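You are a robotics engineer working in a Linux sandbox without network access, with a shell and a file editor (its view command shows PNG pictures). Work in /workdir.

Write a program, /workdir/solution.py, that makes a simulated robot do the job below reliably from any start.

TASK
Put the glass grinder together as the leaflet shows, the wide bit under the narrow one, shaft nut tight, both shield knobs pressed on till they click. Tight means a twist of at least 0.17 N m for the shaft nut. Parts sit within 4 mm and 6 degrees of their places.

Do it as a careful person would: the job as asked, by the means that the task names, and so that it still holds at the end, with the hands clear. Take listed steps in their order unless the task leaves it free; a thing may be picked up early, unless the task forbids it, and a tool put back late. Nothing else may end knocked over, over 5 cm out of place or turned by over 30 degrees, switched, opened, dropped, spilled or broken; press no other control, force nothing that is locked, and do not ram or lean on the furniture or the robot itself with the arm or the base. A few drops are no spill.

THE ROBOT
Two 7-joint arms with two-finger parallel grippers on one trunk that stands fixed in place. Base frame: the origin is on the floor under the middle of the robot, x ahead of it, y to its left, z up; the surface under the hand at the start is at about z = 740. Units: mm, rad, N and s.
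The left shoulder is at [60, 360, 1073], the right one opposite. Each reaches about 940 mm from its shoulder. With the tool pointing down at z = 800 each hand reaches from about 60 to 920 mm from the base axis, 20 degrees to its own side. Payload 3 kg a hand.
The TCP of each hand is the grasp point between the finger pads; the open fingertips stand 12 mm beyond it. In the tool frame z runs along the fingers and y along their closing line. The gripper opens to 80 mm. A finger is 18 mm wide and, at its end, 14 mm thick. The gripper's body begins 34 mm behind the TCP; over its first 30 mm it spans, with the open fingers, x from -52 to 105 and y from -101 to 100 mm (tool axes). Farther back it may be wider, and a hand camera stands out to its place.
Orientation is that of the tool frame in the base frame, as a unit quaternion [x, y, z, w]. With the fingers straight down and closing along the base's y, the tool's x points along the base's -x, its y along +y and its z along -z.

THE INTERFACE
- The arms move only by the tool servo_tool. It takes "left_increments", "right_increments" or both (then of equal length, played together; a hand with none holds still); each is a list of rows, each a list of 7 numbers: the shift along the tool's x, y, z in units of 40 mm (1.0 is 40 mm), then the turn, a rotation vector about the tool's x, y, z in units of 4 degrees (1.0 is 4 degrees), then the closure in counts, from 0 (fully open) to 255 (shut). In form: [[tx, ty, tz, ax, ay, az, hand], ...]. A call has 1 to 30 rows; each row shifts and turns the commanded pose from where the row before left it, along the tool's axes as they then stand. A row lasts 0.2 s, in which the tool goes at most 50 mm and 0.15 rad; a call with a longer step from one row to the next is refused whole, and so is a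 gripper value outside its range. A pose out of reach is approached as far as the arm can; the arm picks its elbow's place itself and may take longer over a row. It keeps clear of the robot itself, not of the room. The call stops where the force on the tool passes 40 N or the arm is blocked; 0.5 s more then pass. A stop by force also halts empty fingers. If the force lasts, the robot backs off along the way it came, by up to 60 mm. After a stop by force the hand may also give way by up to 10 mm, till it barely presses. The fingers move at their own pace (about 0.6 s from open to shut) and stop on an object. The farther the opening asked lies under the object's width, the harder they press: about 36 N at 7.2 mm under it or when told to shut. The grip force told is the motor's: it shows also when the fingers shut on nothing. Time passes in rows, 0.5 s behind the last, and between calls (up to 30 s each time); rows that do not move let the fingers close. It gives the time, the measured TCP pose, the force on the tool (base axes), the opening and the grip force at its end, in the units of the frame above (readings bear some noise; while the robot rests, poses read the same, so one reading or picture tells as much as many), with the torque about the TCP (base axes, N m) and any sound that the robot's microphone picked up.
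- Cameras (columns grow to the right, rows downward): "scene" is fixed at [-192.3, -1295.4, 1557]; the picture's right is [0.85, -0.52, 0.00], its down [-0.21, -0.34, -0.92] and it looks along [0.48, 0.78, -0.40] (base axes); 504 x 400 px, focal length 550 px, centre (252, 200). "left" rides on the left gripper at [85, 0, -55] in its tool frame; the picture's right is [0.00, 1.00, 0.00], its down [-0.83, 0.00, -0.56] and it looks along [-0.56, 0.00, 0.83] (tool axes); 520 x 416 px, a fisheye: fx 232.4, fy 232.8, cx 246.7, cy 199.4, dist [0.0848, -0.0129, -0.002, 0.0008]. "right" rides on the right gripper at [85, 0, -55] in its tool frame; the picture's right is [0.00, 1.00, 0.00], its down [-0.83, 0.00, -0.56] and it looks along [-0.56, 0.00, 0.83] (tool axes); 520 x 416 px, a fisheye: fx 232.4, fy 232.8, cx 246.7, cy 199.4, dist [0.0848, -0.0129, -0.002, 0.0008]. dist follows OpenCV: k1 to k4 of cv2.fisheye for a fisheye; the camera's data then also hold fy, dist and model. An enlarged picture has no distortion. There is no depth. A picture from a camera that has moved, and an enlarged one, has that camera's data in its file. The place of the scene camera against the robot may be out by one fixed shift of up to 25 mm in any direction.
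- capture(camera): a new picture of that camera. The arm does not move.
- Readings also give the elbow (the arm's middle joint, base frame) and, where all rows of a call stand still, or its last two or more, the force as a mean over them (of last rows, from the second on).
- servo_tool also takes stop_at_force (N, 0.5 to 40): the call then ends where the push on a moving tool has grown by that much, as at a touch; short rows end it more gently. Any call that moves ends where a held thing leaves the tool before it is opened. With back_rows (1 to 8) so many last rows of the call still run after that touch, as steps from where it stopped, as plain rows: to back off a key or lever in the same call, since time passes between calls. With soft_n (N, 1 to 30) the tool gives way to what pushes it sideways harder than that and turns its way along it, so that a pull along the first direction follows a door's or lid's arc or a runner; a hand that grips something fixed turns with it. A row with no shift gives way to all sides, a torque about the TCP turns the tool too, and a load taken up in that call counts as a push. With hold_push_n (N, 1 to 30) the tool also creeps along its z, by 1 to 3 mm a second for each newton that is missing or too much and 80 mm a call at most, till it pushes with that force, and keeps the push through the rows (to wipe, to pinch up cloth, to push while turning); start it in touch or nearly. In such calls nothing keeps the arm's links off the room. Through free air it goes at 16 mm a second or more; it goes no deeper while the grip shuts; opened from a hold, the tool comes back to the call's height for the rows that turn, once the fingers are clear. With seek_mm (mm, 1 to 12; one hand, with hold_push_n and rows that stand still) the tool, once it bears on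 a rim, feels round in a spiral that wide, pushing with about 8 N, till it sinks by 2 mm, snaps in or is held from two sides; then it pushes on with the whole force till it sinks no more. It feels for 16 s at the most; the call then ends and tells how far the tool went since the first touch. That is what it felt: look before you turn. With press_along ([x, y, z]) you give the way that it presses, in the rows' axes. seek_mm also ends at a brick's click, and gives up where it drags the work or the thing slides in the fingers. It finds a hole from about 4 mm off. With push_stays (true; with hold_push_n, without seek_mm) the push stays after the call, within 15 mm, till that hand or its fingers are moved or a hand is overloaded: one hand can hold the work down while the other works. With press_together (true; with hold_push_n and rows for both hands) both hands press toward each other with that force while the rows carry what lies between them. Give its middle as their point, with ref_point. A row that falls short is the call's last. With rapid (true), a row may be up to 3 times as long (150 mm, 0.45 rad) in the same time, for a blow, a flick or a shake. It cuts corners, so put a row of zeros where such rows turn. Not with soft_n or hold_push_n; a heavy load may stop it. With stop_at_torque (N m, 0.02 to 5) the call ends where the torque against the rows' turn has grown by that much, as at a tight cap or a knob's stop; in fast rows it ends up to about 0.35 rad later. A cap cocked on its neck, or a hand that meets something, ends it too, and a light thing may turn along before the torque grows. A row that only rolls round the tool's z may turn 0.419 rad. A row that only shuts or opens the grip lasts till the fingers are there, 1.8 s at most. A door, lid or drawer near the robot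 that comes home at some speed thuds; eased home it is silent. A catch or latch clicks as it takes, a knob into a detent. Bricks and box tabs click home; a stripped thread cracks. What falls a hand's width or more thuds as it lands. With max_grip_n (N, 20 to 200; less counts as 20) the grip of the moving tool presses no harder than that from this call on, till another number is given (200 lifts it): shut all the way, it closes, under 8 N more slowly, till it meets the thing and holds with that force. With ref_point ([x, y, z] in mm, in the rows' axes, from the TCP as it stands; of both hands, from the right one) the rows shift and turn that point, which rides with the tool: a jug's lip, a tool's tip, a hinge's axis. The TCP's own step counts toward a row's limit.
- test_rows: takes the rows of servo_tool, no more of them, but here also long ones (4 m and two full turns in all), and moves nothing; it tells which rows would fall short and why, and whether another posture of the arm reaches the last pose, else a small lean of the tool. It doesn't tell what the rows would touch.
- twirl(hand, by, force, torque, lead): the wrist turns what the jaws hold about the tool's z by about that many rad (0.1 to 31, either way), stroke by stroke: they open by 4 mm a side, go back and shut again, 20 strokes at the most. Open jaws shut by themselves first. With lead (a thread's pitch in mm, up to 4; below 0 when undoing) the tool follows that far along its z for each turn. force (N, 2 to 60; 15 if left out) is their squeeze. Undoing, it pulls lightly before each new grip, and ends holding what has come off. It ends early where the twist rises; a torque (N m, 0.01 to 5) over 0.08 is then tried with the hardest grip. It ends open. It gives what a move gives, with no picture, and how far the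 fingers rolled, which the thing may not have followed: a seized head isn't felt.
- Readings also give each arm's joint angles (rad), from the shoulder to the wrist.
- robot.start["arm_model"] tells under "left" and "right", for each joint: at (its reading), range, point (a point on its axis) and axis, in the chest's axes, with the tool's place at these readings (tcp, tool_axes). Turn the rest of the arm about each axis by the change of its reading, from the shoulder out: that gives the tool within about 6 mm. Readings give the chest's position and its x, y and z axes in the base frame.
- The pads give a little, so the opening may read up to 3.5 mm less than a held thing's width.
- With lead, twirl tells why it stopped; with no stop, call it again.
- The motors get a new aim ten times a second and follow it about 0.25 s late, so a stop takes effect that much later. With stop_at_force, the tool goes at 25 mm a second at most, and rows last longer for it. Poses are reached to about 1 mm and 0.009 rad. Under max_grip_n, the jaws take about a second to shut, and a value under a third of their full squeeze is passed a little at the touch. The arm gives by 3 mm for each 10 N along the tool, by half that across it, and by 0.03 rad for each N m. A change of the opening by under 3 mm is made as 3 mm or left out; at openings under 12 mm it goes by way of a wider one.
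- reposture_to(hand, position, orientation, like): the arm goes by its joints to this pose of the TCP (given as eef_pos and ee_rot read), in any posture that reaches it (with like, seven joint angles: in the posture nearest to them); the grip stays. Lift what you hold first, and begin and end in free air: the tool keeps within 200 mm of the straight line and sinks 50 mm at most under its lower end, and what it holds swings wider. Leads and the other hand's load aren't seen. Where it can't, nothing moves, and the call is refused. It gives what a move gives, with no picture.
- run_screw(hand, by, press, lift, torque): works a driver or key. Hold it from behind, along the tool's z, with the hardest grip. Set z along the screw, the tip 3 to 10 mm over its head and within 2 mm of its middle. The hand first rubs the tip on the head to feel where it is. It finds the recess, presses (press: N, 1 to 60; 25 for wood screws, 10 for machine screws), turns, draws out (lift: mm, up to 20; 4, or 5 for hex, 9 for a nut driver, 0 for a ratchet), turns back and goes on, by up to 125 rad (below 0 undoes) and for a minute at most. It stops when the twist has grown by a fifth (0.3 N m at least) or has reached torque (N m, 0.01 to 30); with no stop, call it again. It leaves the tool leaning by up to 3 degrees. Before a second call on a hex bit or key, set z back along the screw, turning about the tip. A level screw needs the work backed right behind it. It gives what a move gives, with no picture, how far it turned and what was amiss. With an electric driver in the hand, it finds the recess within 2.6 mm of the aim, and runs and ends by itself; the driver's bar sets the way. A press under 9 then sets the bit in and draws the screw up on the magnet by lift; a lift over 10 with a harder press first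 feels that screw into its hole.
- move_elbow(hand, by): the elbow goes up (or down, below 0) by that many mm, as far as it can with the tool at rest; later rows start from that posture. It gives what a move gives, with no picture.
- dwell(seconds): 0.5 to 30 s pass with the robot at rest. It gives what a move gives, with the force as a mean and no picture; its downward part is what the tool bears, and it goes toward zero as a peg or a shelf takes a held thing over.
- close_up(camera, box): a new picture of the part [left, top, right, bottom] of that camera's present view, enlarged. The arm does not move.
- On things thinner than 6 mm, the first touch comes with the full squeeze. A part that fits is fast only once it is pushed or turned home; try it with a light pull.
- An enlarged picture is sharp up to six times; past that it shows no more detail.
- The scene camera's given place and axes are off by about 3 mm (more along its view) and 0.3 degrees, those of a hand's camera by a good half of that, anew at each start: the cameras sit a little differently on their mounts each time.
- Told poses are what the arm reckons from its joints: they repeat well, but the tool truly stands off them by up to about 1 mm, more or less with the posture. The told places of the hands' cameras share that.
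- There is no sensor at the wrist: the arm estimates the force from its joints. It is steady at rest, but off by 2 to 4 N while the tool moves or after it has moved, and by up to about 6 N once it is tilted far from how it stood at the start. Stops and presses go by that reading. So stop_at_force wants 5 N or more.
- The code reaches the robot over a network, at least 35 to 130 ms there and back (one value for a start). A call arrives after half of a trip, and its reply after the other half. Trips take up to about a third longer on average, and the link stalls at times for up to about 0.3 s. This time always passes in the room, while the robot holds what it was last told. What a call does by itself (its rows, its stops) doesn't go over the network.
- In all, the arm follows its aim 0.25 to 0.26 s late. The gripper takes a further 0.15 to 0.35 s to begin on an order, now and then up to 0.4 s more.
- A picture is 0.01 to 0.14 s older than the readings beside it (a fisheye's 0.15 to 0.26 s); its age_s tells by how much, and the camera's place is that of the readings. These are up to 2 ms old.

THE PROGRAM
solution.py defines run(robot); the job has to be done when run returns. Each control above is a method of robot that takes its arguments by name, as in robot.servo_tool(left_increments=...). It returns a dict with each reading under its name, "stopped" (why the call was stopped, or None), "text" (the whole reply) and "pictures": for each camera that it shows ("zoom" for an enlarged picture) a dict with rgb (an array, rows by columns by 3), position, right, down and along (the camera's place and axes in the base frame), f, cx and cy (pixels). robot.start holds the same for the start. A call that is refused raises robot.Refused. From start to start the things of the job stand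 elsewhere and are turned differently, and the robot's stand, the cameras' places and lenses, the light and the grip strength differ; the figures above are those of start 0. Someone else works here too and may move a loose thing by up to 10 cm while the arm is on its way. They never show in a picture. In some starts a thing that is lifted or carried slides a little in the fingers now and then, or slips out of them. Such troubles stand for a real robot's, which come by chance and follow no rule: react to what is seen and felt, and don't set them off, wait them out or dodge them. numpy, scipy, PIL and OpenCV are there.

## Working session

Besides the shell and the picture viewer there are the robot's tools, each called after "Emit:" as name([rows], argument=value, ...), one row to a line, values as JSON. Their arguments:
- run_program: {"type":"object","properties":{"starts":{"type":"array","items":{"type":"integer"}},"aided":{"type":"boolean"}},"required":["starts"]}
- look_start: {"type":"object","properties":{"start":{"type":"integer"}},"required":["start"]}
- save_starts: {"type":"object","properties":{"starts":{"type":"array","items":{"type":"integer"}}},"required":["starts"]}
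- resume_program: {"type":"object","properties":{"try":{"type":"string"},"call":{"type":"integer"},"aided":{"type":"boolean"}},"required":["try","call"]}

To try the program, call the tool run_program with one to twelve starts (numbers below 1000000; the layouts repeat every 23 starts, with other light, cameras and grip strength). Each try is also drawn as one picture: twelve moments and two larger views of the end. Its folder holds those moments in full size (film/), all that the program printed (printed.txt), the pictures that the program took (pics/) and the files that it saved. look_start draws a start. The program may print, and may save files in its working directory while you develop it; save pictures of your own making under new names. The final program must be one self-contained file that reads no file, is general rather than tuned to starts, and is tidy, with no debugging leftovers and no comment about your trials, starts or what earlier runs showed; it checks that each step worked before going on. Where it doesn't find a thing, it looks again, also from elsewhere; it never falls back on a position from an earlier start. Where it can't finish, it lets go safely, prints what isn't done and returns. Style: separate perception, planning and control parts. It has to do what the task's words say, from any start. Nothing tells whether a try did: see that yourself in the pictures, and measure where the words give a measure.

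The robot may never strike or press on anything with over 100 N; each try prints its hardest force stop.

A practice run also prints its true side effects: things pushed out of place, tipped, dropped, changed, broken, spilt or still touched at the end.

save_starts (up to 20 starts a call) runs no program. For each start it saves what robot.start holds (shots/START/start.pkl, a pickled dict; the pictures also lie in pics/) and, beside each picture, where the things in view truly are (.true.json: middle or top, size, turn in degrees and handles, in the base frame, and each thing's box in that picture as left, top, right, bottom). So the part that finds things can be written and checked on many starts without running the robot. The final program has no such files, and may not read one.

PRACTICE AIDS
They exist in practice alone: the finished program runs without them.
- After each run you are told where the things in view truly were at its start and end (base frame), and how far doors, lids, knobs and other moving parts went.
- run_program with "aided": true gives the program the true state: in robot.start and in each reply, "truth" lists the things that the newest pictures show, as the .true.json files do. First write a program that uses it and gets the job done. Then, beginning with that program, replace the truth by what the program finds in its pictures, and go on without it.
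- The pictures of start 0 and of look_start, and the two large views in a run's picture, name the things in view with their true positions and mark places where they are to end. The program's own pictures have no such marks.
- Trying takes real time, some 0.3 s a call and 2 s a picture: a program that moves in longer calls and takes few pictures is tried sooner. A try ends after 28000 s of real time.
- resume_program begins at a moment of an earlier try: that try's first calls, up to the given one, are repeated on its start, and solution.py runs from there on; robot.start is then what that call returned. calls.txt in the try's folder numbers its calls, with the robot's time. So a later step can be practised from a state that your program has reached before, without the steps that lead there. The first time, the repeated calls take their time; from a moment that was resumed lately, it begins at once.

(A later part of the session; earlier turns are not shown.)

```bash
cd /workdir; cat src/plan.py
```

```text
from space import *

# ======================================================================
# PLANNING: grasps, and routes from where a part lies to its seat
# ======================================================================

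PAD = np.array([(x, 0, z) for x in np.arange(-8.5, 9) for z in np.arange(-5.5, 12)])
PAD_WEIGHTS = np.clip((9 - np.maximum(abs(PAD[:, 0]), abs(PAD[:, 2] - 3))) / 2.5, 0, 1)
LEAST_ROOM = 1.2
HOVER = 4.0


@dataclass(eq=False)
class Grasp:
    """A pose of the hand in a part's frame."""
    kind: Kind
    pose: np.ndarray
    pinch: Pinch
    cost: float = 0.0
    is_by_tips: bool = False

    @property
    def width(self):
        return self.pinch.width

    @property
    def opening(self):
        return max(round(self.width + self.pinch.bulge) + 9, 13)

    def fits(self):
        """Does the hand, shut and open, touch the part with its pads alone?"""
        return all(clearance(hand_shape(opening), self.pose, self.kind.shape, SAME, 2.0) >= LEAST_ROOM
                   for opening in (round(self.width) + 4, self.opening))


@dataclass
class Stance:
    """An arm that holds a part somewhere, and how wide its fingers part there."""
    arm: object
    grasp: Grasp
    tool: np.ndarray
    cost: float
    opening: int

    @property
    def part(self):
        return self.tool @ inverse(self.grasp.pose)


@dataclass
class Route:
    """A pick, and what follows it: the part is placed, set down to rest, given to the other hand or dragged."""
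    cost: float
    pick: Stance
    place: Stance = None
    rest: Stance = None
    give: Stance = None
    take: Stance = None
    drag: Stance = None


def way_out(tool):
    """The way along which open fingers come to a standing part and leave it: as steep as their pads allow."""
    closing = tool[:3, 1]
    return unit(Z - closing * closing[2]) if abs(closing[2]) < 0.7 else -tool[:3, 2]


def pinch_grasps(kind, pinch):
    """The grasps on one pair of faces, priced by how much of the pads bears and how far off centre."""
    half, is_round = np.maximum(pinch.half, 0.5), pinch.half[0] == 0
    reaches, most_ticks = half + (5.5 if is_round else 4, 6), 6 if kind.can_be_set_down else 8
    ticks = [np.linspace(-reach, reach, 2 * min(math.ceil(reach / 1.5), most_ticks) + 1) for reach in reaches]
    places = np.array([(u, 0, v) for u, v in itertools.product(*ticks)])
    centre = carry(inverse(pinch.pose), kind.shape.centre)
    rows = []
    for angle in range(0, 360, 15):
        tool = turn(Y, angle) @ shift(0, 0, -3)
        touch = (places[:, None] + carry(tool, PAD))[..., ::2]
        weights = np.clip(half + 0.5 - abs(touch), 0, 1).prod(2) * PAD_WEIGHTS
        bearing = weights.sum(1)
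        middles = (touch * weights[..., None]).sum(1) / (bearing[:, None] + 1e-9)
        rows += [(moved(tool, place), *row) for place, *row in zip(places, bearing, middles - centre[::2])]
    most = max(bearing for _, bearing, _ in rows)
    for tool, bearing, lever in rows:
        if bearing > 0.3 * most:
            aside = abs(tool[0, 3] + 3 * tool[0, 2]) / 8 if is_round else 0
            cost = pinch.cost + 3 * (1 - bearing / most) ** 2 + (lever[0] / 55) ** 2 + abs(lever[1]) / 150 + aside
            yield Grasp(kind, pinch.pose @ tool, pinch, cost)
            yield Grasp(kind, pinch.pose @ tool @ ROUND_ABOUT, pinch, cost)


def tip_grasps(kind, pinch):
    """The grasps on a flat plate's edges: the fingertips are level with its top, and feel their way on from there."""
    for along, lean in itertools.product(np.linspace(-0.8, 0.8, 7) * pinch.half[1], range(-45, 46, 15)):
        tool = turn(Y, 90 + lean)
        tip = max(carry(tool, [(9 * side, 0, 12) for side in SIDES]), key=lambda corner: corner[0])
        tool = pinch.pose @ moved(tool, (-pinch.half[0], 0, along) - tip * (1, 1, lean != 0))
        for roll in (SAME, ROUND_ABOUT):
            yield Grasp(kind, tool @ roll, pinch, 2.5 + abs(lean) / 30 + (along / 55) ** 2, True)


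@functools.lru_cache(None)
def grasps_of(kind, lies_flat=False):
    """All grasps of a part that differ by more than its symmetries, the cheapest first."""
    found = {}
    for pinch in kind.pinches:
        for grasp in itertools.chain(pinch_grasps(kind, pinch), tip_grasps(kind, pinch) if lies_flat and pinch.is_thin else ()):
            twins = np.round((kind.symmetries @ grasp.pose)[:, :3].reshape(-1, 12) * 10 + 0.013).astype(int)
            found.setdefault(tuple(twins[np.lexsort(twins.T)[0]]), grasp)
    return sorted(found.values(), key=lambda grasp: grasp.cost)


class Station:
    """The ways in which an arm can hold a part that stands in one of some poses, worked out as needed.

    poses_for(pinch) gives those poses, and by how many degrees each is askew to how the part truly lies.
    """

    def __init__(self, arm, space, poses_for, grasps, among=True, least=LEAST_ROOM, shunned=(), part=None):
        self.arm, self.space, self.grasps, self.least, self.part = arm, space, grasps, least, part
        self.poses_for, self.costs, self.known = functools.lru_cache(None)(poses_for), {}, {}
        self.bounds, among = np.full(len(grasps), np.inf), np.broadcast_to(among, len(grasps))
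        for pinch in {grasp.pinch for grasp in grasps}:
            numbers = np.flatnonzero(among & [grasp.pinch is pinch for grasp in grasps])
            poses, skews = self.poses_for(pinch)
            for batch in np.array_split(numbers, len(numbers) * len(poses) // 30000 + 1) if len(numbers) else ():
                tools = poses[None] @ np.array([grasps[k].pose for k in batch])[:, None]
                costs = self._price(tools, hand_shape(grasps[batch[0]].opening), shunned) + (skews / 14) ** 2
                self.bounds[batch] = costs.min(1)
                self.costs.update((k, row.astype(np.float32)) for k, row in zip(batch, costs) if row.min() < np.inf)

    def _price(self, tools, hand, shunned):
        lowest = (tools[..., 2, :3] @ hand.corners.T).min(-1) + tools[..., 2, 3]
        costs = np.where(lowest > TABLE + self.least, reach_cost(self.arm, tools), np.inf)
        near = np.isfinite(costs)
        if near.sum() > 200:
            costs[near] += np.where(self.space.is_under(hand, tools[near]), 0, np.inf)
        for tool in shunned:
            alike = (tools[..., :3, :3] * tool[:3, :3]).sum((2, 3)) > 2.85
            costs += 2.0 * (alike & (np.linalg.norm(tools[..., :3, 3] - tool[:3, 3], axis=2) < 15))
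        return costs

    def best(self, k):
        """The cheapest stance for the k-th grasp, or None."""
        if k not in self.known:
            self.known[k] = self._work_out(k) if self.grasps[k].fits else None
        return self.known[k]

    def _work_out(self, k):
        grasp, (poses, skews), best = self.grasps[k], self.poses_for(self.grasps[k].pinch), None
        near = np.argsort(self.costs[k])[:min(16, np.isfinite(self.costs[k]).sum())]
        openings = np.minimum(grasp.opening + np.round(0.45 * skews).astype(int), 80)
        stances = [Stance(self.arm, grasp, poses[s] @ grasp.pose, self.costs[k][s], openings[s]) for s in near]
        if len(stances) < 5:
            stances = [each for each in stances if self.space.room(hand_shape(each.opening), each.tool, 2.0) >= self.least]
        if not stances:
            return None
        postures, spare = self.arm.kinematics.solve([stance.tool for stance in stances])
        costs = [stance.cost for stance in stances] + joint_cost(spare) + 0.1 * abs(postures[:, 6] - self.arm.joints[6])
        for s in np.argsort(costs):
            if costs[s] < (best.cost - 0.1 if best else np.inf) and self.space.link_room(self.arm, postures[s]) > 5:
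                stances[s].cost = float(costs[s] + self._squeeze(stances[s]))
                best = stances[s] if stances[s].cost < (best.cost if best else np.inf) else best
        return best

    def _squeeze(self, stance):
        """A price for how narrowly the hand gets to a stance and shuts there; infinite if it does not."""
        grasp, tool, hand, least = stance.grasp, stance.tool, hand_shape(stance.opening), self.least
        room = self.space.room(hand, tool, 7.0, least)
        if room < least or self.part and clearance(hand, tool, *self.part, 3.0) < 2.0:
            return np.inf
        above = 14.0
        for rise in (50, 30, 12):
            above = above if above < least else self.space.room(hand, withdrawn(self.arm, tool, way_out(tool) * rise), above, least)
        if above < least or self.space.room(hand_shape(round(grasp.width) - 3 * grasp.kind.is_soft), tool, 1.0) < least - 1.2:
            return np.inf
        return (1 - room / 7) ** 2 + 2 * (1 - above / 14) ** 2


def exactly(poses):
    """For a station: the same poses whatever the pinch, and none of them askew."""
    return lambda pinch: (poses, np.zeros(len(poses)))


def roughly(thing):
    """For a station: the poses into which the closing fingers can swing or tip a thing."""
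    def poses_for(pinch):
        angles = (0, -8, 8, -16, 16, -26, 26)
        pairs = itertools.product(angles[:1] if pinch.is_thin else angles, angles)
        pairs = [pair for pair in pairs if length(pair) < (28 if thing.kind.can_be_set_down else 17)]
        true = thing.pose @ thing.kind.symmetries
        poses = true[:, None] @ np.array([pinch.about(turn(X, a) @ turn(Z, b)) for a, b in pairs])
        tips = abs((poses - true[:, None])[..., 2, :3] @ pinch.pose[:3, 1])
        return poses[tips < 0.3], np.tile([length(pair) for pair in pairs], (len(true), 1))[tips < 0.3]
    return poses_for


def dropping(kind, lie, spot):
    """For a station: the poses at a spot out of which a thing, let go, settles between the fingers in a given way."""
    def poses_for(pinch):
        poses, skews = [], []
        for twin in kind.symmetries[::len(kind.symmetries) // len(kind.twins) // 2 if kind.is_round else 1]:
            level = carry(lie @ twin, kind.shape.corners) @ np.array([np.cross(Z, (lie @ twin @ pinch.pose)[:3, 1]), Z]).T
            steady = math.degrees(math.atan2(*np.ptp(level, axis=0))) / 2
            for tilt, yaw in itertools.product((0, -steady / 2, steady / 2, -steady, steady), range(0, 360, 20)):
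                poses.append(kind.resting(turn(Z, yaw) @ lie @ twin @ pinch.about(turn(Y, tilt)), *spot))
                skews.append(16 * abs(tilt) / (steady + 1e-9))
        return np.array(poses), np.array(skews)
    return poses_for


class Held:
    """Stands in for a station where the part is in a hand already."""

    def __init__(self, arm):
        self.arm, self.bounds = arm, np.zeros(1)
        self.grasps = [Grasp(arm.load.kind, inverse(arm.hold), arm.grasp.pinch)]
        self.grasps[0].fits = True

    def best(self, k):
        return Stance(self.arm, self.grasps[k], self.arm.pose, 0.0, self.grasps[k].opening)


def best_carry(start, end, limit=np.inf):
    """The cheapest grasp that serves at two stations: its cost and both stances, or None."""
    own = np.array([grasp.cost for grasp in start.grasps])
    bounds, best, found = own + start.bounds + end.bounds, None, 0
    for k in np.argsort(bounds):
        if bounds[k] >= limit or found == 25:
            break
        place = end.best(k)
        pick = place and own[k] + place.cost + start.bounds[k] < limit and start.best(k)
        if pick:
            found += 1
            if own[k] + pick.cost + place.cost < limit:
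                limit = own[k] + pick.cost + place.cost
                best = (limit, pick, place)
    return best


def best_pick(station, limit=np.inf):
    """The cheapest stance at a station, or None."""
    found = best_carry(station, station, 2 * limit)
    return found and found[1]


def spread_out(station):
    """A station's cheapest stances, one for each turn and neighbourhood of the grasp."""
    chosen, costs = {}, [grasp.cost for grasp in station.grasps] + station.bounds
    for k in np.argsort(costs)[:np.isfinite(costs).sum()]:
        pose = station.grasps[k].pose
        key = (*np.round(pose[:3, :3].ravel(), 2), *np.round((pose[:3, 3] + 3 * pose[:3, 2]) / 11))
        if len(chosen) < 250 and key not in chosen and station.best(k):
            chosen[key] = station.best(k)
    return list(chosen.values())


def find_meeting(giver, taker, giving, taking, space):
    """Where two hands can both hold a part, given their grasps: the cost and the part's pose, or None."""
    wrists = [carry(grasp.pose, (0, 0, -200)) for grasp in (giving, taking)]
    middle = (giving.pose[:3, 3] + taking.pose[:3, 3]) / 2
    across = unit(wrists[0] - wrists[1]) * giver.side
    ahead = unit(np.cross(across, np.cross(middle - sum(wrists) / 2, across)))
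    own = inverse(frame(np.stack([np.cross(across, ahead), across, ahead], 1), middle))
    parts = np.array([shift(x, 0, z) @ turn(Z, yaw) @ turn(Y, 180 - pitch) @ own for (x, z), yaw, pitch
                      in itertools.product(((500, 980), (600, 1060)), (0, -25, 25), (-15, 10, 35, 60))])
    costs, postures = np.zeros(len(parts)), []
    for arm, grasp in ((giver, giving), (taker, taking)):
        joints, spare = arm.kinematics.solve(parts @ grasp.pose)
        costs += joint_cost(spare - 0.1) + 0.2 * reach_cost(arm, parts @ grasp.pose)
        postures.append(joints)
    for k in np.argsort(costs)[:np.isfinite(costs).sum()]:
        hands = [(hand_shape(grasp.opening), parts[k] @ grasp.pose) for grasp in (giving, taking)]
        other = Space(arm_bodies(giver, hands[0][1], postures[0][k], giving.opening))
        if (all(space.room(*body, 30) >= 30 for body in (*hands, (giving.kind.shape, parts[k])))
                and other.link_room(taker, postures[1][k]) > 25):
            return costs[k], parts[k]
    return None


def hands_are_apart(giving, taking):
    """Can one hand come to a part, and the other leave it, along their fingers?"""
    return all(clearance(hand_shape(giving.opening), giving.pose @ shift(0, 0, -a),
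                         hand_shape(taking.opening), taking.pose @ shift(0, 0, -b), 9.0) > 8.0
               for a, b in ((0, 0), (0, 25), (25, 0), (0, 60), (60, 0)))


def best_handover(start, end, space):
    """The cheapest route on which one hand picks a part and the other takes it from there, or None."""
    picks = spread_out(start)
    places = picks and spread_out(end)
    if not places:
        return None
    twins = start.grasps[0].kind.symmetries
    giving = np.array([stance.grasp.pose for stance in picks])[:, None, None]
    taking = (twins[None] @ np.array([stance.grasp.pose for stance in places])[:, None])[None]
    own = [np.array([stance.grasp.cost + stance.cost for stance in stances]) for stances in (picks, places)]
    apart = [np.linalg.norm((giving @ (0, 0, depth, 1) - taking @ (0, 0, depth, 1)), axis=-1) for depth in (3, -50, -200)]
    costs = own[0][:, None, None] + own[1][:, None] + 2 * np.maximum(0, 1 - apart[2] / 330)
    costs = np.where((apart[0] > 27) & (apart[1] > 75) & (apart[2] > 250), costs, np.inf)
    for flat_index in np.argsort(costs, axis=None)[:min(6000, np.isfinite(costs).sum())]:
        i, j, s = np.unravel_index(flat_index, costs.shape)
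        first, second = picks[i].grasp, replace(places[j].grasp, pose=taking[0, j, s])
        meeting = hands_are_apart(first, second) and find_meeting(start.arm, end.arm, first, second, space)
        if meeting:
            give, take = (Stance(arm, grasp, meeting[1] @ grasp.pose, 0.0, grasp.opening)
                          for arm, grasp in ((start.arm, first), (end.arm, second)))
            return Route(costs[i, j, s] + meeting[0] + 2.0, picks[i], give=give, take=take)
    return None


def find_free_spot(arms, space):
    """A bare place on the table that both hands reach."""
    spots = np.array([(x, y, TABLE + 8) for x in range(380, 720, 15) for y in range(-220, 221, 15)], float)
    space = space.above_table()
    room = np.min([space.distance(spots + Z * rise, 160.0) - rise / 3 for rise in (0, 60, 120)], axis=0)
    far = np.max([np.linalg.norm(spots[:, :2] - arm.kinematics.shoulder[:2], axis=1) for arm in arms], axis=0)
    return spots[np.argmax(np.minimum(room, 110) - np.maximum(far - 700, 0) - far / 20)] - Z * 8


def seat_station(arm, space, step, seat, grasps, among=True, least=LEAST_ROOM):
    if step.screwed:
        among = among & np.array([abs(grasp.pose[2, 2]) > 0.995 and length(grasp.pose[:2, 3]) < 2 for grasp in grasps])
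    return Station(arm, space, exactly(seat @ step.kind.symmetries), grasps, among, least)


def plan_regrip(arms, step, seat, space):
    """The stance in which a hand can hold a part all the way down to its seat, or None."""
    for least, arm in itertools.product((LEAST_ROOM, 0.0), arms):
        stance = best_pick(seat_station(arm, space, step, seat, grasps_of(step.kind), least=least))
        if stance:
            return stance
    return None


def touches_of(thing):
    """Poses in which the parted fingertips hover over a flat thing, priced by how far off its middle."""
    lie = thing.kind.lie_of(thing.pose)
    low, high = np.sort(carry(lie, np.array(thing.kind.shape.boxes[0])), axis=0)
    pinch, touches = Pinch(SAME, 16, (0, 0)), []
    places = itertools.product(*np.linspace(low + 12, high - 12, 5).T[:2], [high[2] + HOVER])
    for place, yaw, lean in itertools.product(places, range(0, 360, 15), (0, -20, -35, -46)):
        tool = tool_pose(place, yaw, lean) @ shift(9, 0, -12)
        tips = carry(tool, [(-9, 24 * side, 12) for side in SIDES])[:, :2]
        if (tips > low[:2]).all() and (tips < high[:2]).all():
            touches.append(Grasp(thing.kind, inverse(lie) @ tool, pinch, length((place - (low + high) / 2)[:2]) / 60))
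    return touches


def best_drag(arms, thing, space, goal):
    """The cheapest route on which a hand's fingertips draw a flat thing toward a goal, or None."""
    home, shape, touches = unit((goal - thing.centre) * (1, 1, 0)), thing.kind.shape, touches_of(thing)
    space = space.above_table()
    least, ends = min(8.0, space.room(shape, thing.pose, 8.0) - 1), []
    for swing in range(-80, 81, 10):
        poses = (moved(thing.pose, carry(turn(Z, swing), home) * far) for far in range(10, 151, 10))
        ends += list(itertools.takewhile(lambda pose: space.room(shape, pose, 8.0) >= least, poses))[2:]
    starts = [Station(arm, space, exactly(thing.pose[None]), touches) for arm in arms]
    for end in sorted(ends, key=lambda pose: length(carry(pose, shape.centre) - goal))[:60:4]:
        found = [found for start in starts if (found := best_carry(
            start, Station(start.arm, space, exactly(end[None]), touches, start.bounds < np.inf)))]
        for cost, first, last in sorted(found, key=lambda found: found[0]):
            if space.lets_pass(hand_shape(first.opening), straight(first.tool, last.tool, 15.0), LEAST_ROOM):
                return Route(cost + 20, first, drag=last)
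    return None


def best_rest(start, thing, space, spot, limit):
    """The cheapest route that sets a thing down at a spot, more upright than it was or else nearer; or None."""
    kind, best = thing.kind, None
    tilt = min(angle_between((thing.pose @ twin)[:3, 2], Z) for twin in kind.twins)
    most = tilt - 20 if length((thing.centre - spot)[:2]) < 60 else tilt + 20 if kind.can_be_set_down else np.inf
    for lie in kind.lies if kind.can_be_set_down else kind.lies[1:2]:
        its_tilt = min(angle_between((lie @ twin)[:3, 2], Z) for twin in kind.twins)
        detour = 2.0 + its_tilt / 15
        if (its_tilt < most or start.arm.load) and detour + start.bounds.min() < limit:
            end = Station(start.arm, space, dropping(kind, lie, spot), start.grasps, start.bounds < np.inf)
            found = best_carry(start, end, limit - detour)
            if found:
                limit = found[0] + detour
                best = Route(limit, found[1], rest=found[2])
    return best


def best_route(arms, starts, thing, step, seat, space, spot):
    """The cheapest route from some stations to a thing's seat or toward it, or None; without a step, to the spot."""
    kind, best = thing.kind, Route(np.inf, None)
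    is_held = starts[0].arm.load is thing
    for start in starts if step else ():
        end = seat_station(start.arm, space, step, seat, start.grasps, start.bounds < np.inf, -0.5 if is_held else LEAST_ROOM)
        found = best_carry(start, end, best.cost)
        best = Route(found[0], found[1], place=found[2]) if found else best
    for start in starts if best.cost >= (np.inf if is_held else 6.0) else ():
        if kind.can_be_set_down:
            best = best_rest(start, thing, space, spot, best.cost) or best
        elif step and (is_held or not kind.bears):
            route = best_handover(start, seat_station(arms[start.arm is arms[0]], space, step, seat, grasps_of(kind)), space)
            best = route if route and route.cost < best.cost else best
    for start in starts if not best.pick and kind in (FENCE, POST, NARROW_GUARD) else ():
        best = best_rest(start, thing, space, spot, best.cost) or best
    return best if best.pick else None


def standing(arms, thing, space, shunned=()):
    """Each arm's station for a thing just as it stands."""
    return [Station(arm, space, exactly(thing.pose @ thing.kind.symmetries), grasps_of(thing.kind, thing.is_flat_guard), shunned=shunned)
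            for arm in arms]


def askew(arm, thing, space, among=True, shunned=()):
    """The station for a thing that the fingers may swing or tip a little as they shut."""
    return Station(arm, space, roughly(thing), grasps_of(thing.kind, thing.is_flat_guard), among, shunned=shunned, part=thing.body)


def plan_route(arms, thing, step, seat, space, spot, shunned):
    """How to bring a thing, held or not, to its seat or nearer to it; None if no hand can do that."""
    held = [Held(arm) for arm in arms if arm.load is thing]
    route = best_route(arms, held or standing(arms, thing, space, shunned), thing, step, seat, space, spot)
    if held or route and route.pick.cost < 4:
        return route
    if thing.kind.bears:
        shoulder = min((arm.kinematics.shoulder for arm in arms), key=lambda shoulder: length(shoulder - thing.centre))
        return route or best_drag(arms, thing, space, shoulder)
    starts = [askew(arm, thing, space, shunned=shunned) for arm in arms]
    route = best_route(arms, starts, thing, step, seat, space, spot) or route
    if not route and thing.kind is NARROW_GUARD and thing.is_flat_guard:
        return best_drag(arms, thing, space, spot)
    return route


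def displaced(things, way):
    return [(thing.kind.shape, moved(thing.pose, way)) for thing in things]


def plan_slide(arms, group, way, bodies, shunned=()):
    """By which of its things, and in what stance, a hand can take a group and slide it some way; or None."""
    for handle in (thing for thing in group if thing.kind in HANDLES[group[0].kind]):
        if handle.kind.wobble > 1 and abs(unit(way) @ handle.pose[:3, 1]) < 0.97:
            continue
        rest = [thing for thing in group if thing is not handle]
        starts, ends = (standing(arms, Thing(handle.kind, moved(handle.pose, offset)), Space(bodies + displaced(rest, offset)), shunned)
                        for offset in (0 * way, way))
        found = [found for pair in zip(starts, ends) if (found := best_carry(*pair))]
        for _, stance, _ in sorted(found, key=lambda found: found[0]):
            if Space(bodies).lets_pass(hand_shape(stance.opening), straight(stance.tool, moved(stance.tool, way), 15.0), 3.0):
                return handle, stance
    return None


def free_slides(group, direction, small, firm):
    """The ways in one direction by which a group can be slid, each with the small things that it would run into."""
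    least, in_the_way = min(firm.room(*member.body, 6.0) for member in group) - 1, set()
    for far in range(15, 226, 15):
        there = Space(displaced(group, direction * far))
        if min(firm.room(*body, 6.0) for body in there.bodies) < least:
            break
        in_the_way |= {other for other in small if other not in group and there.room(*other.body, 3.0) < 3}
        if far >= 30:
            yield direction * far, list(in_the_way)


def plan_room(arms, thing, groups, scene):
    """The least slide of a neighbouring group after which a hand can pick a thing, or None.

    It returns the group, the way, and the small things that have to be taken out of that way first.
    """
    small, options = [other for other in scene.things if other.kind.can_be_set_down and other is not thing], []
    unhindered = [askew(arm, thing, Space(scene.fixtures)) for arm in arms]
    likely = [station.bounds + [grasp.cost for grasp in station.grasps] < 6 for station in unhindered]

    def helps(group, way, in_the_way):
        space = Space(scene.fixtures + scene.bodies(thing, *group, *in_the_way) + displaced(group, way - 12 * unit(way)))
        return any(best_pick(askew(arm, thing, space, among), 7.5) for arm, among in zip(arms, likely))

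    for group in groups:
        if clearance(*thing.body, *group[0].body, 150.0) < 150 and helps(group, -1000 * Z, small):
            firm = Space(scene.fixtures + scene.bodies(*small, *group)).above_table()
            for direction in carry(turn(Z, heading(group[0].pose[:3, 0]) - 9), ring(20)):
                slides = list(free_slides(group, direction, small, firm))
                options += [(group, *slide) for slide in slides] if slides and helps(group, *slides[-1]) else []
    for group, way, in_the_way in sorted(options, key=lambda option: length(option[1]) + 80 * len(option[2])):
        if helps(group, way, in_the_way) and plan_slide(arms, group, way, scene.fixtures + scene.bodies(*group, *in_the_way)):
            return group, way, in_the_way
    return None
```

```bash
cd /workdir; cat src/job.py
```

```text
from handle import *

# ======================================================================
# CONTROL: the job, step by step
# ======================================================================

TRIES = 14
LIGHT_PUSH = 15.0
TWIST = 0.25
PITCH = 1.25
ROUGHLY, CLOSELY = belief((1, 1, 0.5), (0.05, 0.05, 0.06)), belief((0.5, 0.5, 0.4), (0.04, 0.04, 0.04))


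class Job(Handler):
    """Puts the grinder together. placed holds the parts that are in or on their seats, secured the steps felt to hold."""

    def __init__(self, robot):
        super().__init__(robot)
        self.steps, self.placed, self.secured = leaflet_steps(), {}, set()
        self.slid, self.reserved, self.vetted, self.sought, self.doubted = [], [], set(), set(), set()
        self.is_housing_sure = True

    @property
    def housing(self):
        return self.scene.of_kind(HOUSING)[0]

    @property
    def assembly(self):
        return [self.housing, *self.placed.values()]

    def seat_of(self, step):
        """Where a step's part belongs, going by the housing and by the parts that take it."""
        home = self.housing.pose
        mates = [(mate, place) for mate, place in step.mates if mate in self.placed]
        if not mates:
            return home @ step.seat
        planned = np.array([(*place, step.seat[2, 3] + step.entry) for _, place in mates])
        actual = np.array([carry(inverse(home) @ self.placed[mate].pose @ inverse(mate.seat), point)
                           for (mate, _), point in zip(mates, planned)])
        swing = heading(actual[-1] - actual[0]) - heading(planned[-1] - planned[0])
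        return home @ shift(*actual.mean(0)[:2]) @ turn(Z, swing) @ shift(*-planned.mean(0)[:2]) @ step.seat

    def above(self, step, height):
        return moved(self.seat_of(step), Z * height)

    def offset(self, step, pose):
        """How far a pose of a step's part is beside its seat, and above it."""
        way = carry(pose, step.kind.shape.centre) - carry(self.seat_of(step), step.kind.shape.centre)
        return length(way[:2]), way[2]

    def misfit(self, message):
        """A mishap that casts doubt on where the housing stands."""
        self.is_housing_sure = False
        return Mishap(message)

    def refit_mates(self, step, views):
        """Measures how the parts that take a step's part stand within the play of their own seats."""
        for mate in {mate for mate, _ in step.mates if mate in self.placed}:
            thing, lean = self.placed[mate], 1.0 if mate.kind is POST else 0.05
            trust = belief((0.4, 0.4, 0.1), (lean, lean, 0.3), pivot=-thing.kind.shape.centre)
            pose, score = refit(thing.kind, thing.pose, views, self.scene.bodies(thing), trust)
            thing.pose = pose if score > DOUBTFUL else thing.pose

    def route_for(self, step, thing, bodies=None):
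        """The route of a thing to a step's seat, or to a free spot if there is no step."""
        bodies = bodies or self.obstacles(thing)
        spot = find_free_spot(self.arms, Space(bodies + self.reserved))
        return plan_route(self.arms, thing, step, step and self.above(step, step.short), Space(bodies), spot, self.shunned)

    def slidable(self):
        """The groups of things that can be slid aside: the assembly, and each holder with what stands on it."""
        groups = [self.assembly]
        for holder in self.scene.of_kind(BOARD) + self.scene.of_kind(RACK):
            groups.append([holder] + [thing for thing in self.scene.things if holder.carries(thing)])
        return groups

    def loose(self, kind):
        return [thing for thing in self.scene.of_kind(kind) if thing not in self.placed.values()]

    def held(self):
        return next((arm.load for arm in self.arms if arm.load), None)

    def advance(self, thing, route):
        """Does the next leg of a route."""
        if route.drag:
            self.drag(thing, route.pick, route.drag)
        elif route.pick.arm.load is None:
            self.fetch(thing, route.pick)
        elif route.rest:
            self.vetted.add(self.set_down(route.pick.arm, route.rest))
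        else:
            self.hand_over(route.give, route.take)

    def set_aside(self, thing):
        """Moves a small thing, held or not, to a free place."""
        while thing in self.scene.things:
            route = self.route_for(None, thing)
            if route is None:
                raise Mishap(f"no hand can move the {thing.kind.name}")
            self.advance(thing, route)

    def make_room(self, thing):
        """Slides a large neighbour away from a thing that no hand can get at."""
        stuck = [kind for kind, home in self.slid if length(home - self.scene.of_kind(kind)[0].centre) < 5]
        plan = plan_room(self.arms, thing, [group for group in self.slidable() if stuck.count(group[0].kind) < 2], self.scene)
        if plan is None:
            self.forget(thing, may_stand=True)
            raise Mishap(f"no hand can get at the {thing.kind.name}")
        group, way, in_the_way = plan
        self.reserved += displaced(group, 0) + displaced(group, way)
        for other in in_the_way:
            self.set_aside(other)
        self.slid.append((group[0].kind, group[0].centre))
        self.slide(group, way)

    def bring_out(self, thing):
        """Gets a hemmed-in thing within the hands' reach."""
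        if not self.held() and self.route_for(None, thing) is None:
            self.make_room(thing)
        if thing.kind.can_be_set_down:
            self.set_aside(thing)
        for arm in self.arms:
            if arm.load:
                self.put_down(arm)

    def slide_back(self):
        """Undoes the last slide that made room."""
        kind, home = self.slid[-1]
        for group in self.slidable():
            if group[0].kind is kind and length(home - group[0].centre) > 8:
                self.slide(group, (home - group[0].centre) * (1, 1, 0))
        self.slid.pop()
        self.reserved = self.reserved if self.slid else []

    def first_stranded(self):
        """The first small part that no hand could bring to its seat when its turn comes, or None."""
        seats = {}
        for step in self.steps:
            for thing in [thing for thing in self.loose(step.kind) if thing not in seats and step not in self.placed][:1]:
                if thing.kind.can_be_set_down and thing not in self.vetted:
                    bodies = [(other.kind.shape, seats.get(other, other.pose)) for other in self.scene.things if other is not thing]
                    if self.route_for(step, thing, self.scene.fixtures + bodies) is None:
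                        return thing
                    self.vetted.add(thing)
                seats[thing] = self.seat_of(step)
        return None

    def seek(self, kind):
        """Looks for a missing thing, unless that has just been in vain."""
        if kind not in self.sought:
            self.sought.add(kind)
            self.look_for(kind)
            self.sought.remove(kind)

    def clear_the_way(self):
        """Finds what is missing, and brings out what the growing assembly would shut in."""
        for kind in LOOSE_KINDS:
            if len(self.scene.of_kind(kind)) < LOOSE_KINDS.count(kind):
                self.seek(kind)
        while thing := self.held() or self.first_stranded():
            self.bring_out(thing)
        while self.slid:
            self.slide_back()
        return True

    def take_up(self, step):
        """Gets a step's part into a hand that can seat it; returns the stance in which it can."""
        for _ in range(12):
            things = [self.held()] if self.held() else self.loose(step.kind) or [self.look_for(step.kind)]
            routes = [(route, thing) for thing in things if thing.kind is step.kind and (route := self.route_for(step, thing))]
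            route, thing = min(routes, key=lambda pair: pair[0].cost, default=(None, things[0]))
            if route is None:
                self.bring_out(thing)
            elif route.place and route.pick.arm.load:
                return route.place
            else:
                self.advance(thing, route)
        raise Mishap(f"the {step.name} does not come to lie as needed")

    def line_up(self, stance, step):
        """Brings a hand's load right over its seat, going by sight."""
        arm, shape, space = stance.arm, step.kind.shape, Space(self.obstacles())

        def load_and_seat():
            return np.vstack([carry(pose, shape.corners) for pose in (self.above(step, step.entry - 10), arm.load.pose)])

        def measure(views=None):
            if self.check_hold(arm, views):
                raise Mishap(f"the {step.name} has slid in the fingers")

        arm.hold = inverse(stance.tool) @ self.above(step, step.short)
        height = next(height for height in itertools.count(step.entry + 30, 10)
                      if space.room(shape, self.above(step, height), 10) >= 10)
        self.go(arm, withdrawn(arm, arm.bearing(self.seat_of(step)), Z * height))
        wide = arm.views(carry(self.housing.pose, HOUSING.shape.corners))
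        score = refit_group(self.scene, self.assembly, wide, levelled(self.housing.pose, TABLE), ROUGHLY)
        if score < UNLIKELY and step not in self.doubted:
            self.doubted.add(step)
            raise self.misfit("the housing is not where it was")
        measure()
        if step.kind.is_slim and (views := self.side_views(arm, load_and_seat())):
            measure(align(self.scene, self.assembly, views))
        arm.slide(withdrawn(arm, arm.bearing(self.seat_of(step)), Z * height))
        if arm.feel(arm.bearing(self.above(step, step.entry + 5)), TOUCH, 5.0):
            raise self.misfit(f"the {step.name} met something on its way down")
        close = arm.views(load_and_seat())
        measure(close)
        refit_group(self.scene, self.assembly, wide + close, self.housing.pose, CLOSELY)
        self.refit_mates(step, wide + close)
        arm.aim(arm.bearing(self.above(step, step.entry + 2.5)))

    def insert(self, arm, step, short):
        """Lets the load down till it is short mm above its seat; where it catches, feels for the way and pushes."""
        if step.push > LIGHT_PUSH:
            arm.set_opening(0)
        clicks, near = self.link.clicks, 5 if step.clicks else 3
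        left = self.lower(arm, self.above(step, short))
        for _ in range(5):
            if left < near:
                break
            arm.press(step.push, [arm.pose] * 2, seek_mm=3)
            before, left = left, self.offset(step, arm.load.pose)[1] - short
            if before - left < 1.5:
                break
        if left < near and (self.link.clicks == clicks if step.clicks else left > 1.2):
            arm.press(step.push, [arm.pose] * 10)
        if step.clicks and self.link.clicks > clicks:
            self.secured.add(step)

    def screw_down(self, arm, step):
        """Starts the load on its thread and turns it till it is tight."""
        thing = arm.load
        if self.offset(step, thing.pose)[1] > step.entry and self.lower(arm, self.above(step, step.entry - 4)) > 5:
            arm.press(step.push, [arm.pose] * 2, seek_mm=3)
        arm.load = None
        self.placed[step] = thing
        for _ in range(5):
            stopped = arm.act("twirl", hand=arm.name, by=31, force=15, torque=TWIST, lead=PITCH)["stopped"]
            if "rose to the torque" in str(stopped):
                self.secured.add(step)
                break
        thing.pose = self.seat_of(step)

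    def drive(self, arm, step, short):
        """Puts the load, which is lined up, into its seat and lets it go."""
        thing = arm.load
        if step.screwed:
            self.screw_down(arm, step)
        else:
            self.insert(arm, step, short)
            if self.offset(step, thing.pose)[1] > step.entry - 2.5:
                raise self.misfit(f"the {step.name} does not go into its seat")
        self.placed[step] = thing
        self.let_go(arm)
        self.inspect(step, arm.views(carry(thing.pose, thing.kind.shape.corners)))

    def drive_on(self, step):
        """Takes a new hold of a part that stands proud of its seat, and drives it on."""
        thing = self.placed[step]
        stance = plan_regrip(self.arms, step, self.seat_of(step), Space(self.obstacles(thing)))
        if stance is None:
            raise Mishap(f"no hand can get at the {step.name}")
        height = self.offset(step, thing.pose)[1]
        thing.pose = self.above(step, height)
        stance.tool = moved(stance.tool, Z * height)
        hold = inverse(stance.tool) @ thing.pose
        self.take_hold(thing, stance)
        stance.arm.hold = hold
        del self.placed[step]
        self.drive(stance.arm, step, 0.0)

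    def is_at_seat(self, step, thing, views, least):
        """Do pictures show a step's part at its seat? If so they set its pose, and whether it counts as placed."""
        align(self.scene, [part for part in self.assembly if part is not thing], views)
        pose, score = find_seated(step, self.seat_of(step), views, self.scene.bodies(thing))
        if score < least:
            return False
        beside, height = self.offset(step, pose)
        self.placed[step], thing.pose = thing, pose
        if beside > 3.2:
            del self.placed[step]
        elif height < 2.5:
            thing.pose = moved(pose, -Z * height) if step.kind.wobble > 1 else self.seat_of(step)
        return True

    def seat_views(self, step, count, views, *left_out):
        """Pictures of a seat and of the way into it, from so many other sides than some earlier ones."""
        centre = carry(self.above(step, step.entry / 3), step.kind.shape.centre)
        eyes = [view.eye for view in views] + edge_on(self.seat_of(step), centre) * step.kind.is_slim
        return self.look_at(centre, 12 + step.entry / 2 + step.kind.shape.radius, count, *left_out, earlier=eyes)

    def inspect(self, step, views):
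        """Measures how a placed part sits in its seat; it is lost if it is not there at all."""
        thing = self.placed[step]
        for count in (1, 2):
            with contextlib.suppress(Mishap):
                views = views[-2:] + self.seat_views(step, count, views, thing)
            if self.is_at_seat(step, thing, views, LIKELY if count == 1 else DOUBTFUL):
                return
        self.forget(thing, may_stand=True)
        raise Mishap(f"the {step.name} is not in its seat")

    def look_in_seat(self, step):
        """Looks whether a part that went missing over its seat has come to rest in it."""
        thing = Thing(step.kind, self.seat_of(step))
        is_near = length((self.lost[step.kind] - thing.centre)[:2]) < 15
        if is_near and self.is_at_seat(step, thing, self.seat_views(step, 2, []), LIKELY):
            self.recall(thing)

    def is_done(self, step):
        return (step in self.placed and self.offset(step, self.placed[step].pose)[1] < 1
                and (step in self.secured or not (step.screwed or step.clicks)))

    def forget(self, thing, may_stand=False):
        super().forget(thing, may_stand)
        self.placed = {step: part for step, part in self.placed.items() if part in self.scene.things}
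        self.secured &= set(self.placed)

    def recover(self):
        """Draws the hands up from whatever they have met."""
        for arm in self.arms:
            if arm.pose[2, 3] < 1020:
                with contextlib.suppress(Mishap):
                    arm.servo(straight(arm.pose, withdrawn(arm, arm.pose, Z * 40), 5.0), stop_at_force=30)

    def attempt(self, step):
        """Works on a step; tells whether it is done."""
        if not self.is_housing_sure:
            self.is_housing_sure = True
            self.measure_housing(self.assembly)
        if step.kind in self.lost and step not in self.placed:
            self.look_in_seat(step)
        for kind in list(self.lost):
            self.seek(kind)
        if self.is_done(step):
            while self.slid:
                self.slide_back()
            return True
        if step in self.placed:
            self.drive_on(step)
        else:
            stance = self.take_up(step)
            self.line_up(stance, step)
            self.drive(stance.arm, step, step.short)
        return False

    def persist(self, name, work):
        """Does some work till it tells that it is done, over again after mishaps; tells whether it got done."""
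        self.shunned, self.sought = [], set()
        for _ in range(TRIES):
            try:
                if work():
                    return True
            except Exception as mishap:
                print(f"{name}: {mishap}")
                self.recover()
        return False

    def do(self, step):
        return self.persist(step.name, lambda: self.attempt(step)) or self.is_done(step)

    def put_down(self, arm):
        """Leaves a hand's load on a free part of the table."""
        thing, spot = arm.load, find_free_spot(self.arms, Space(self.obstacles()))
        tool = moved(arm.pose, spot - thing.centre)
        corners = np.vstack([carry(tool @ arm.hold, thing.kind.shape.corners), carry(tool, hand_shape(80).corners)])
        tool = moved(tool, Z * (TABLE - corners[:, 2].min()))
        self.go(arm, moved(tool, Z * 40))
        arm.feel(moved(tool, -Z * 3), TOUCH, 3.0)
        self.let_go(arm)
        self.forget(thing, may_stand=True)

    def leave(self):
        """Empties the hands and draws them clear."""
        for arm in self.arms:
            if arm.load:
                self.put_down(arm)
        for arm in self.arms:
            self.park(arm)
        return True

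    def assemble(self):
        """Does the steps in their order as far as it can; returns those that are not done."""
        if self.persist("survey", self.survey):
            self.persist("clearing the way", self.clear_the_way)
            for step in self.steps:
                if not self.do(step) and step not in self.placed:
                    break
        self.persist("leaving", self.leave)
        return [step for step in self.steps if not self.is_done(step)]


def run(robot):
    undone = Job(robot).assemble()
    print("Not done: " + ", ".join(step.name for step in undone) if undone else "The grinder is put together.")
```

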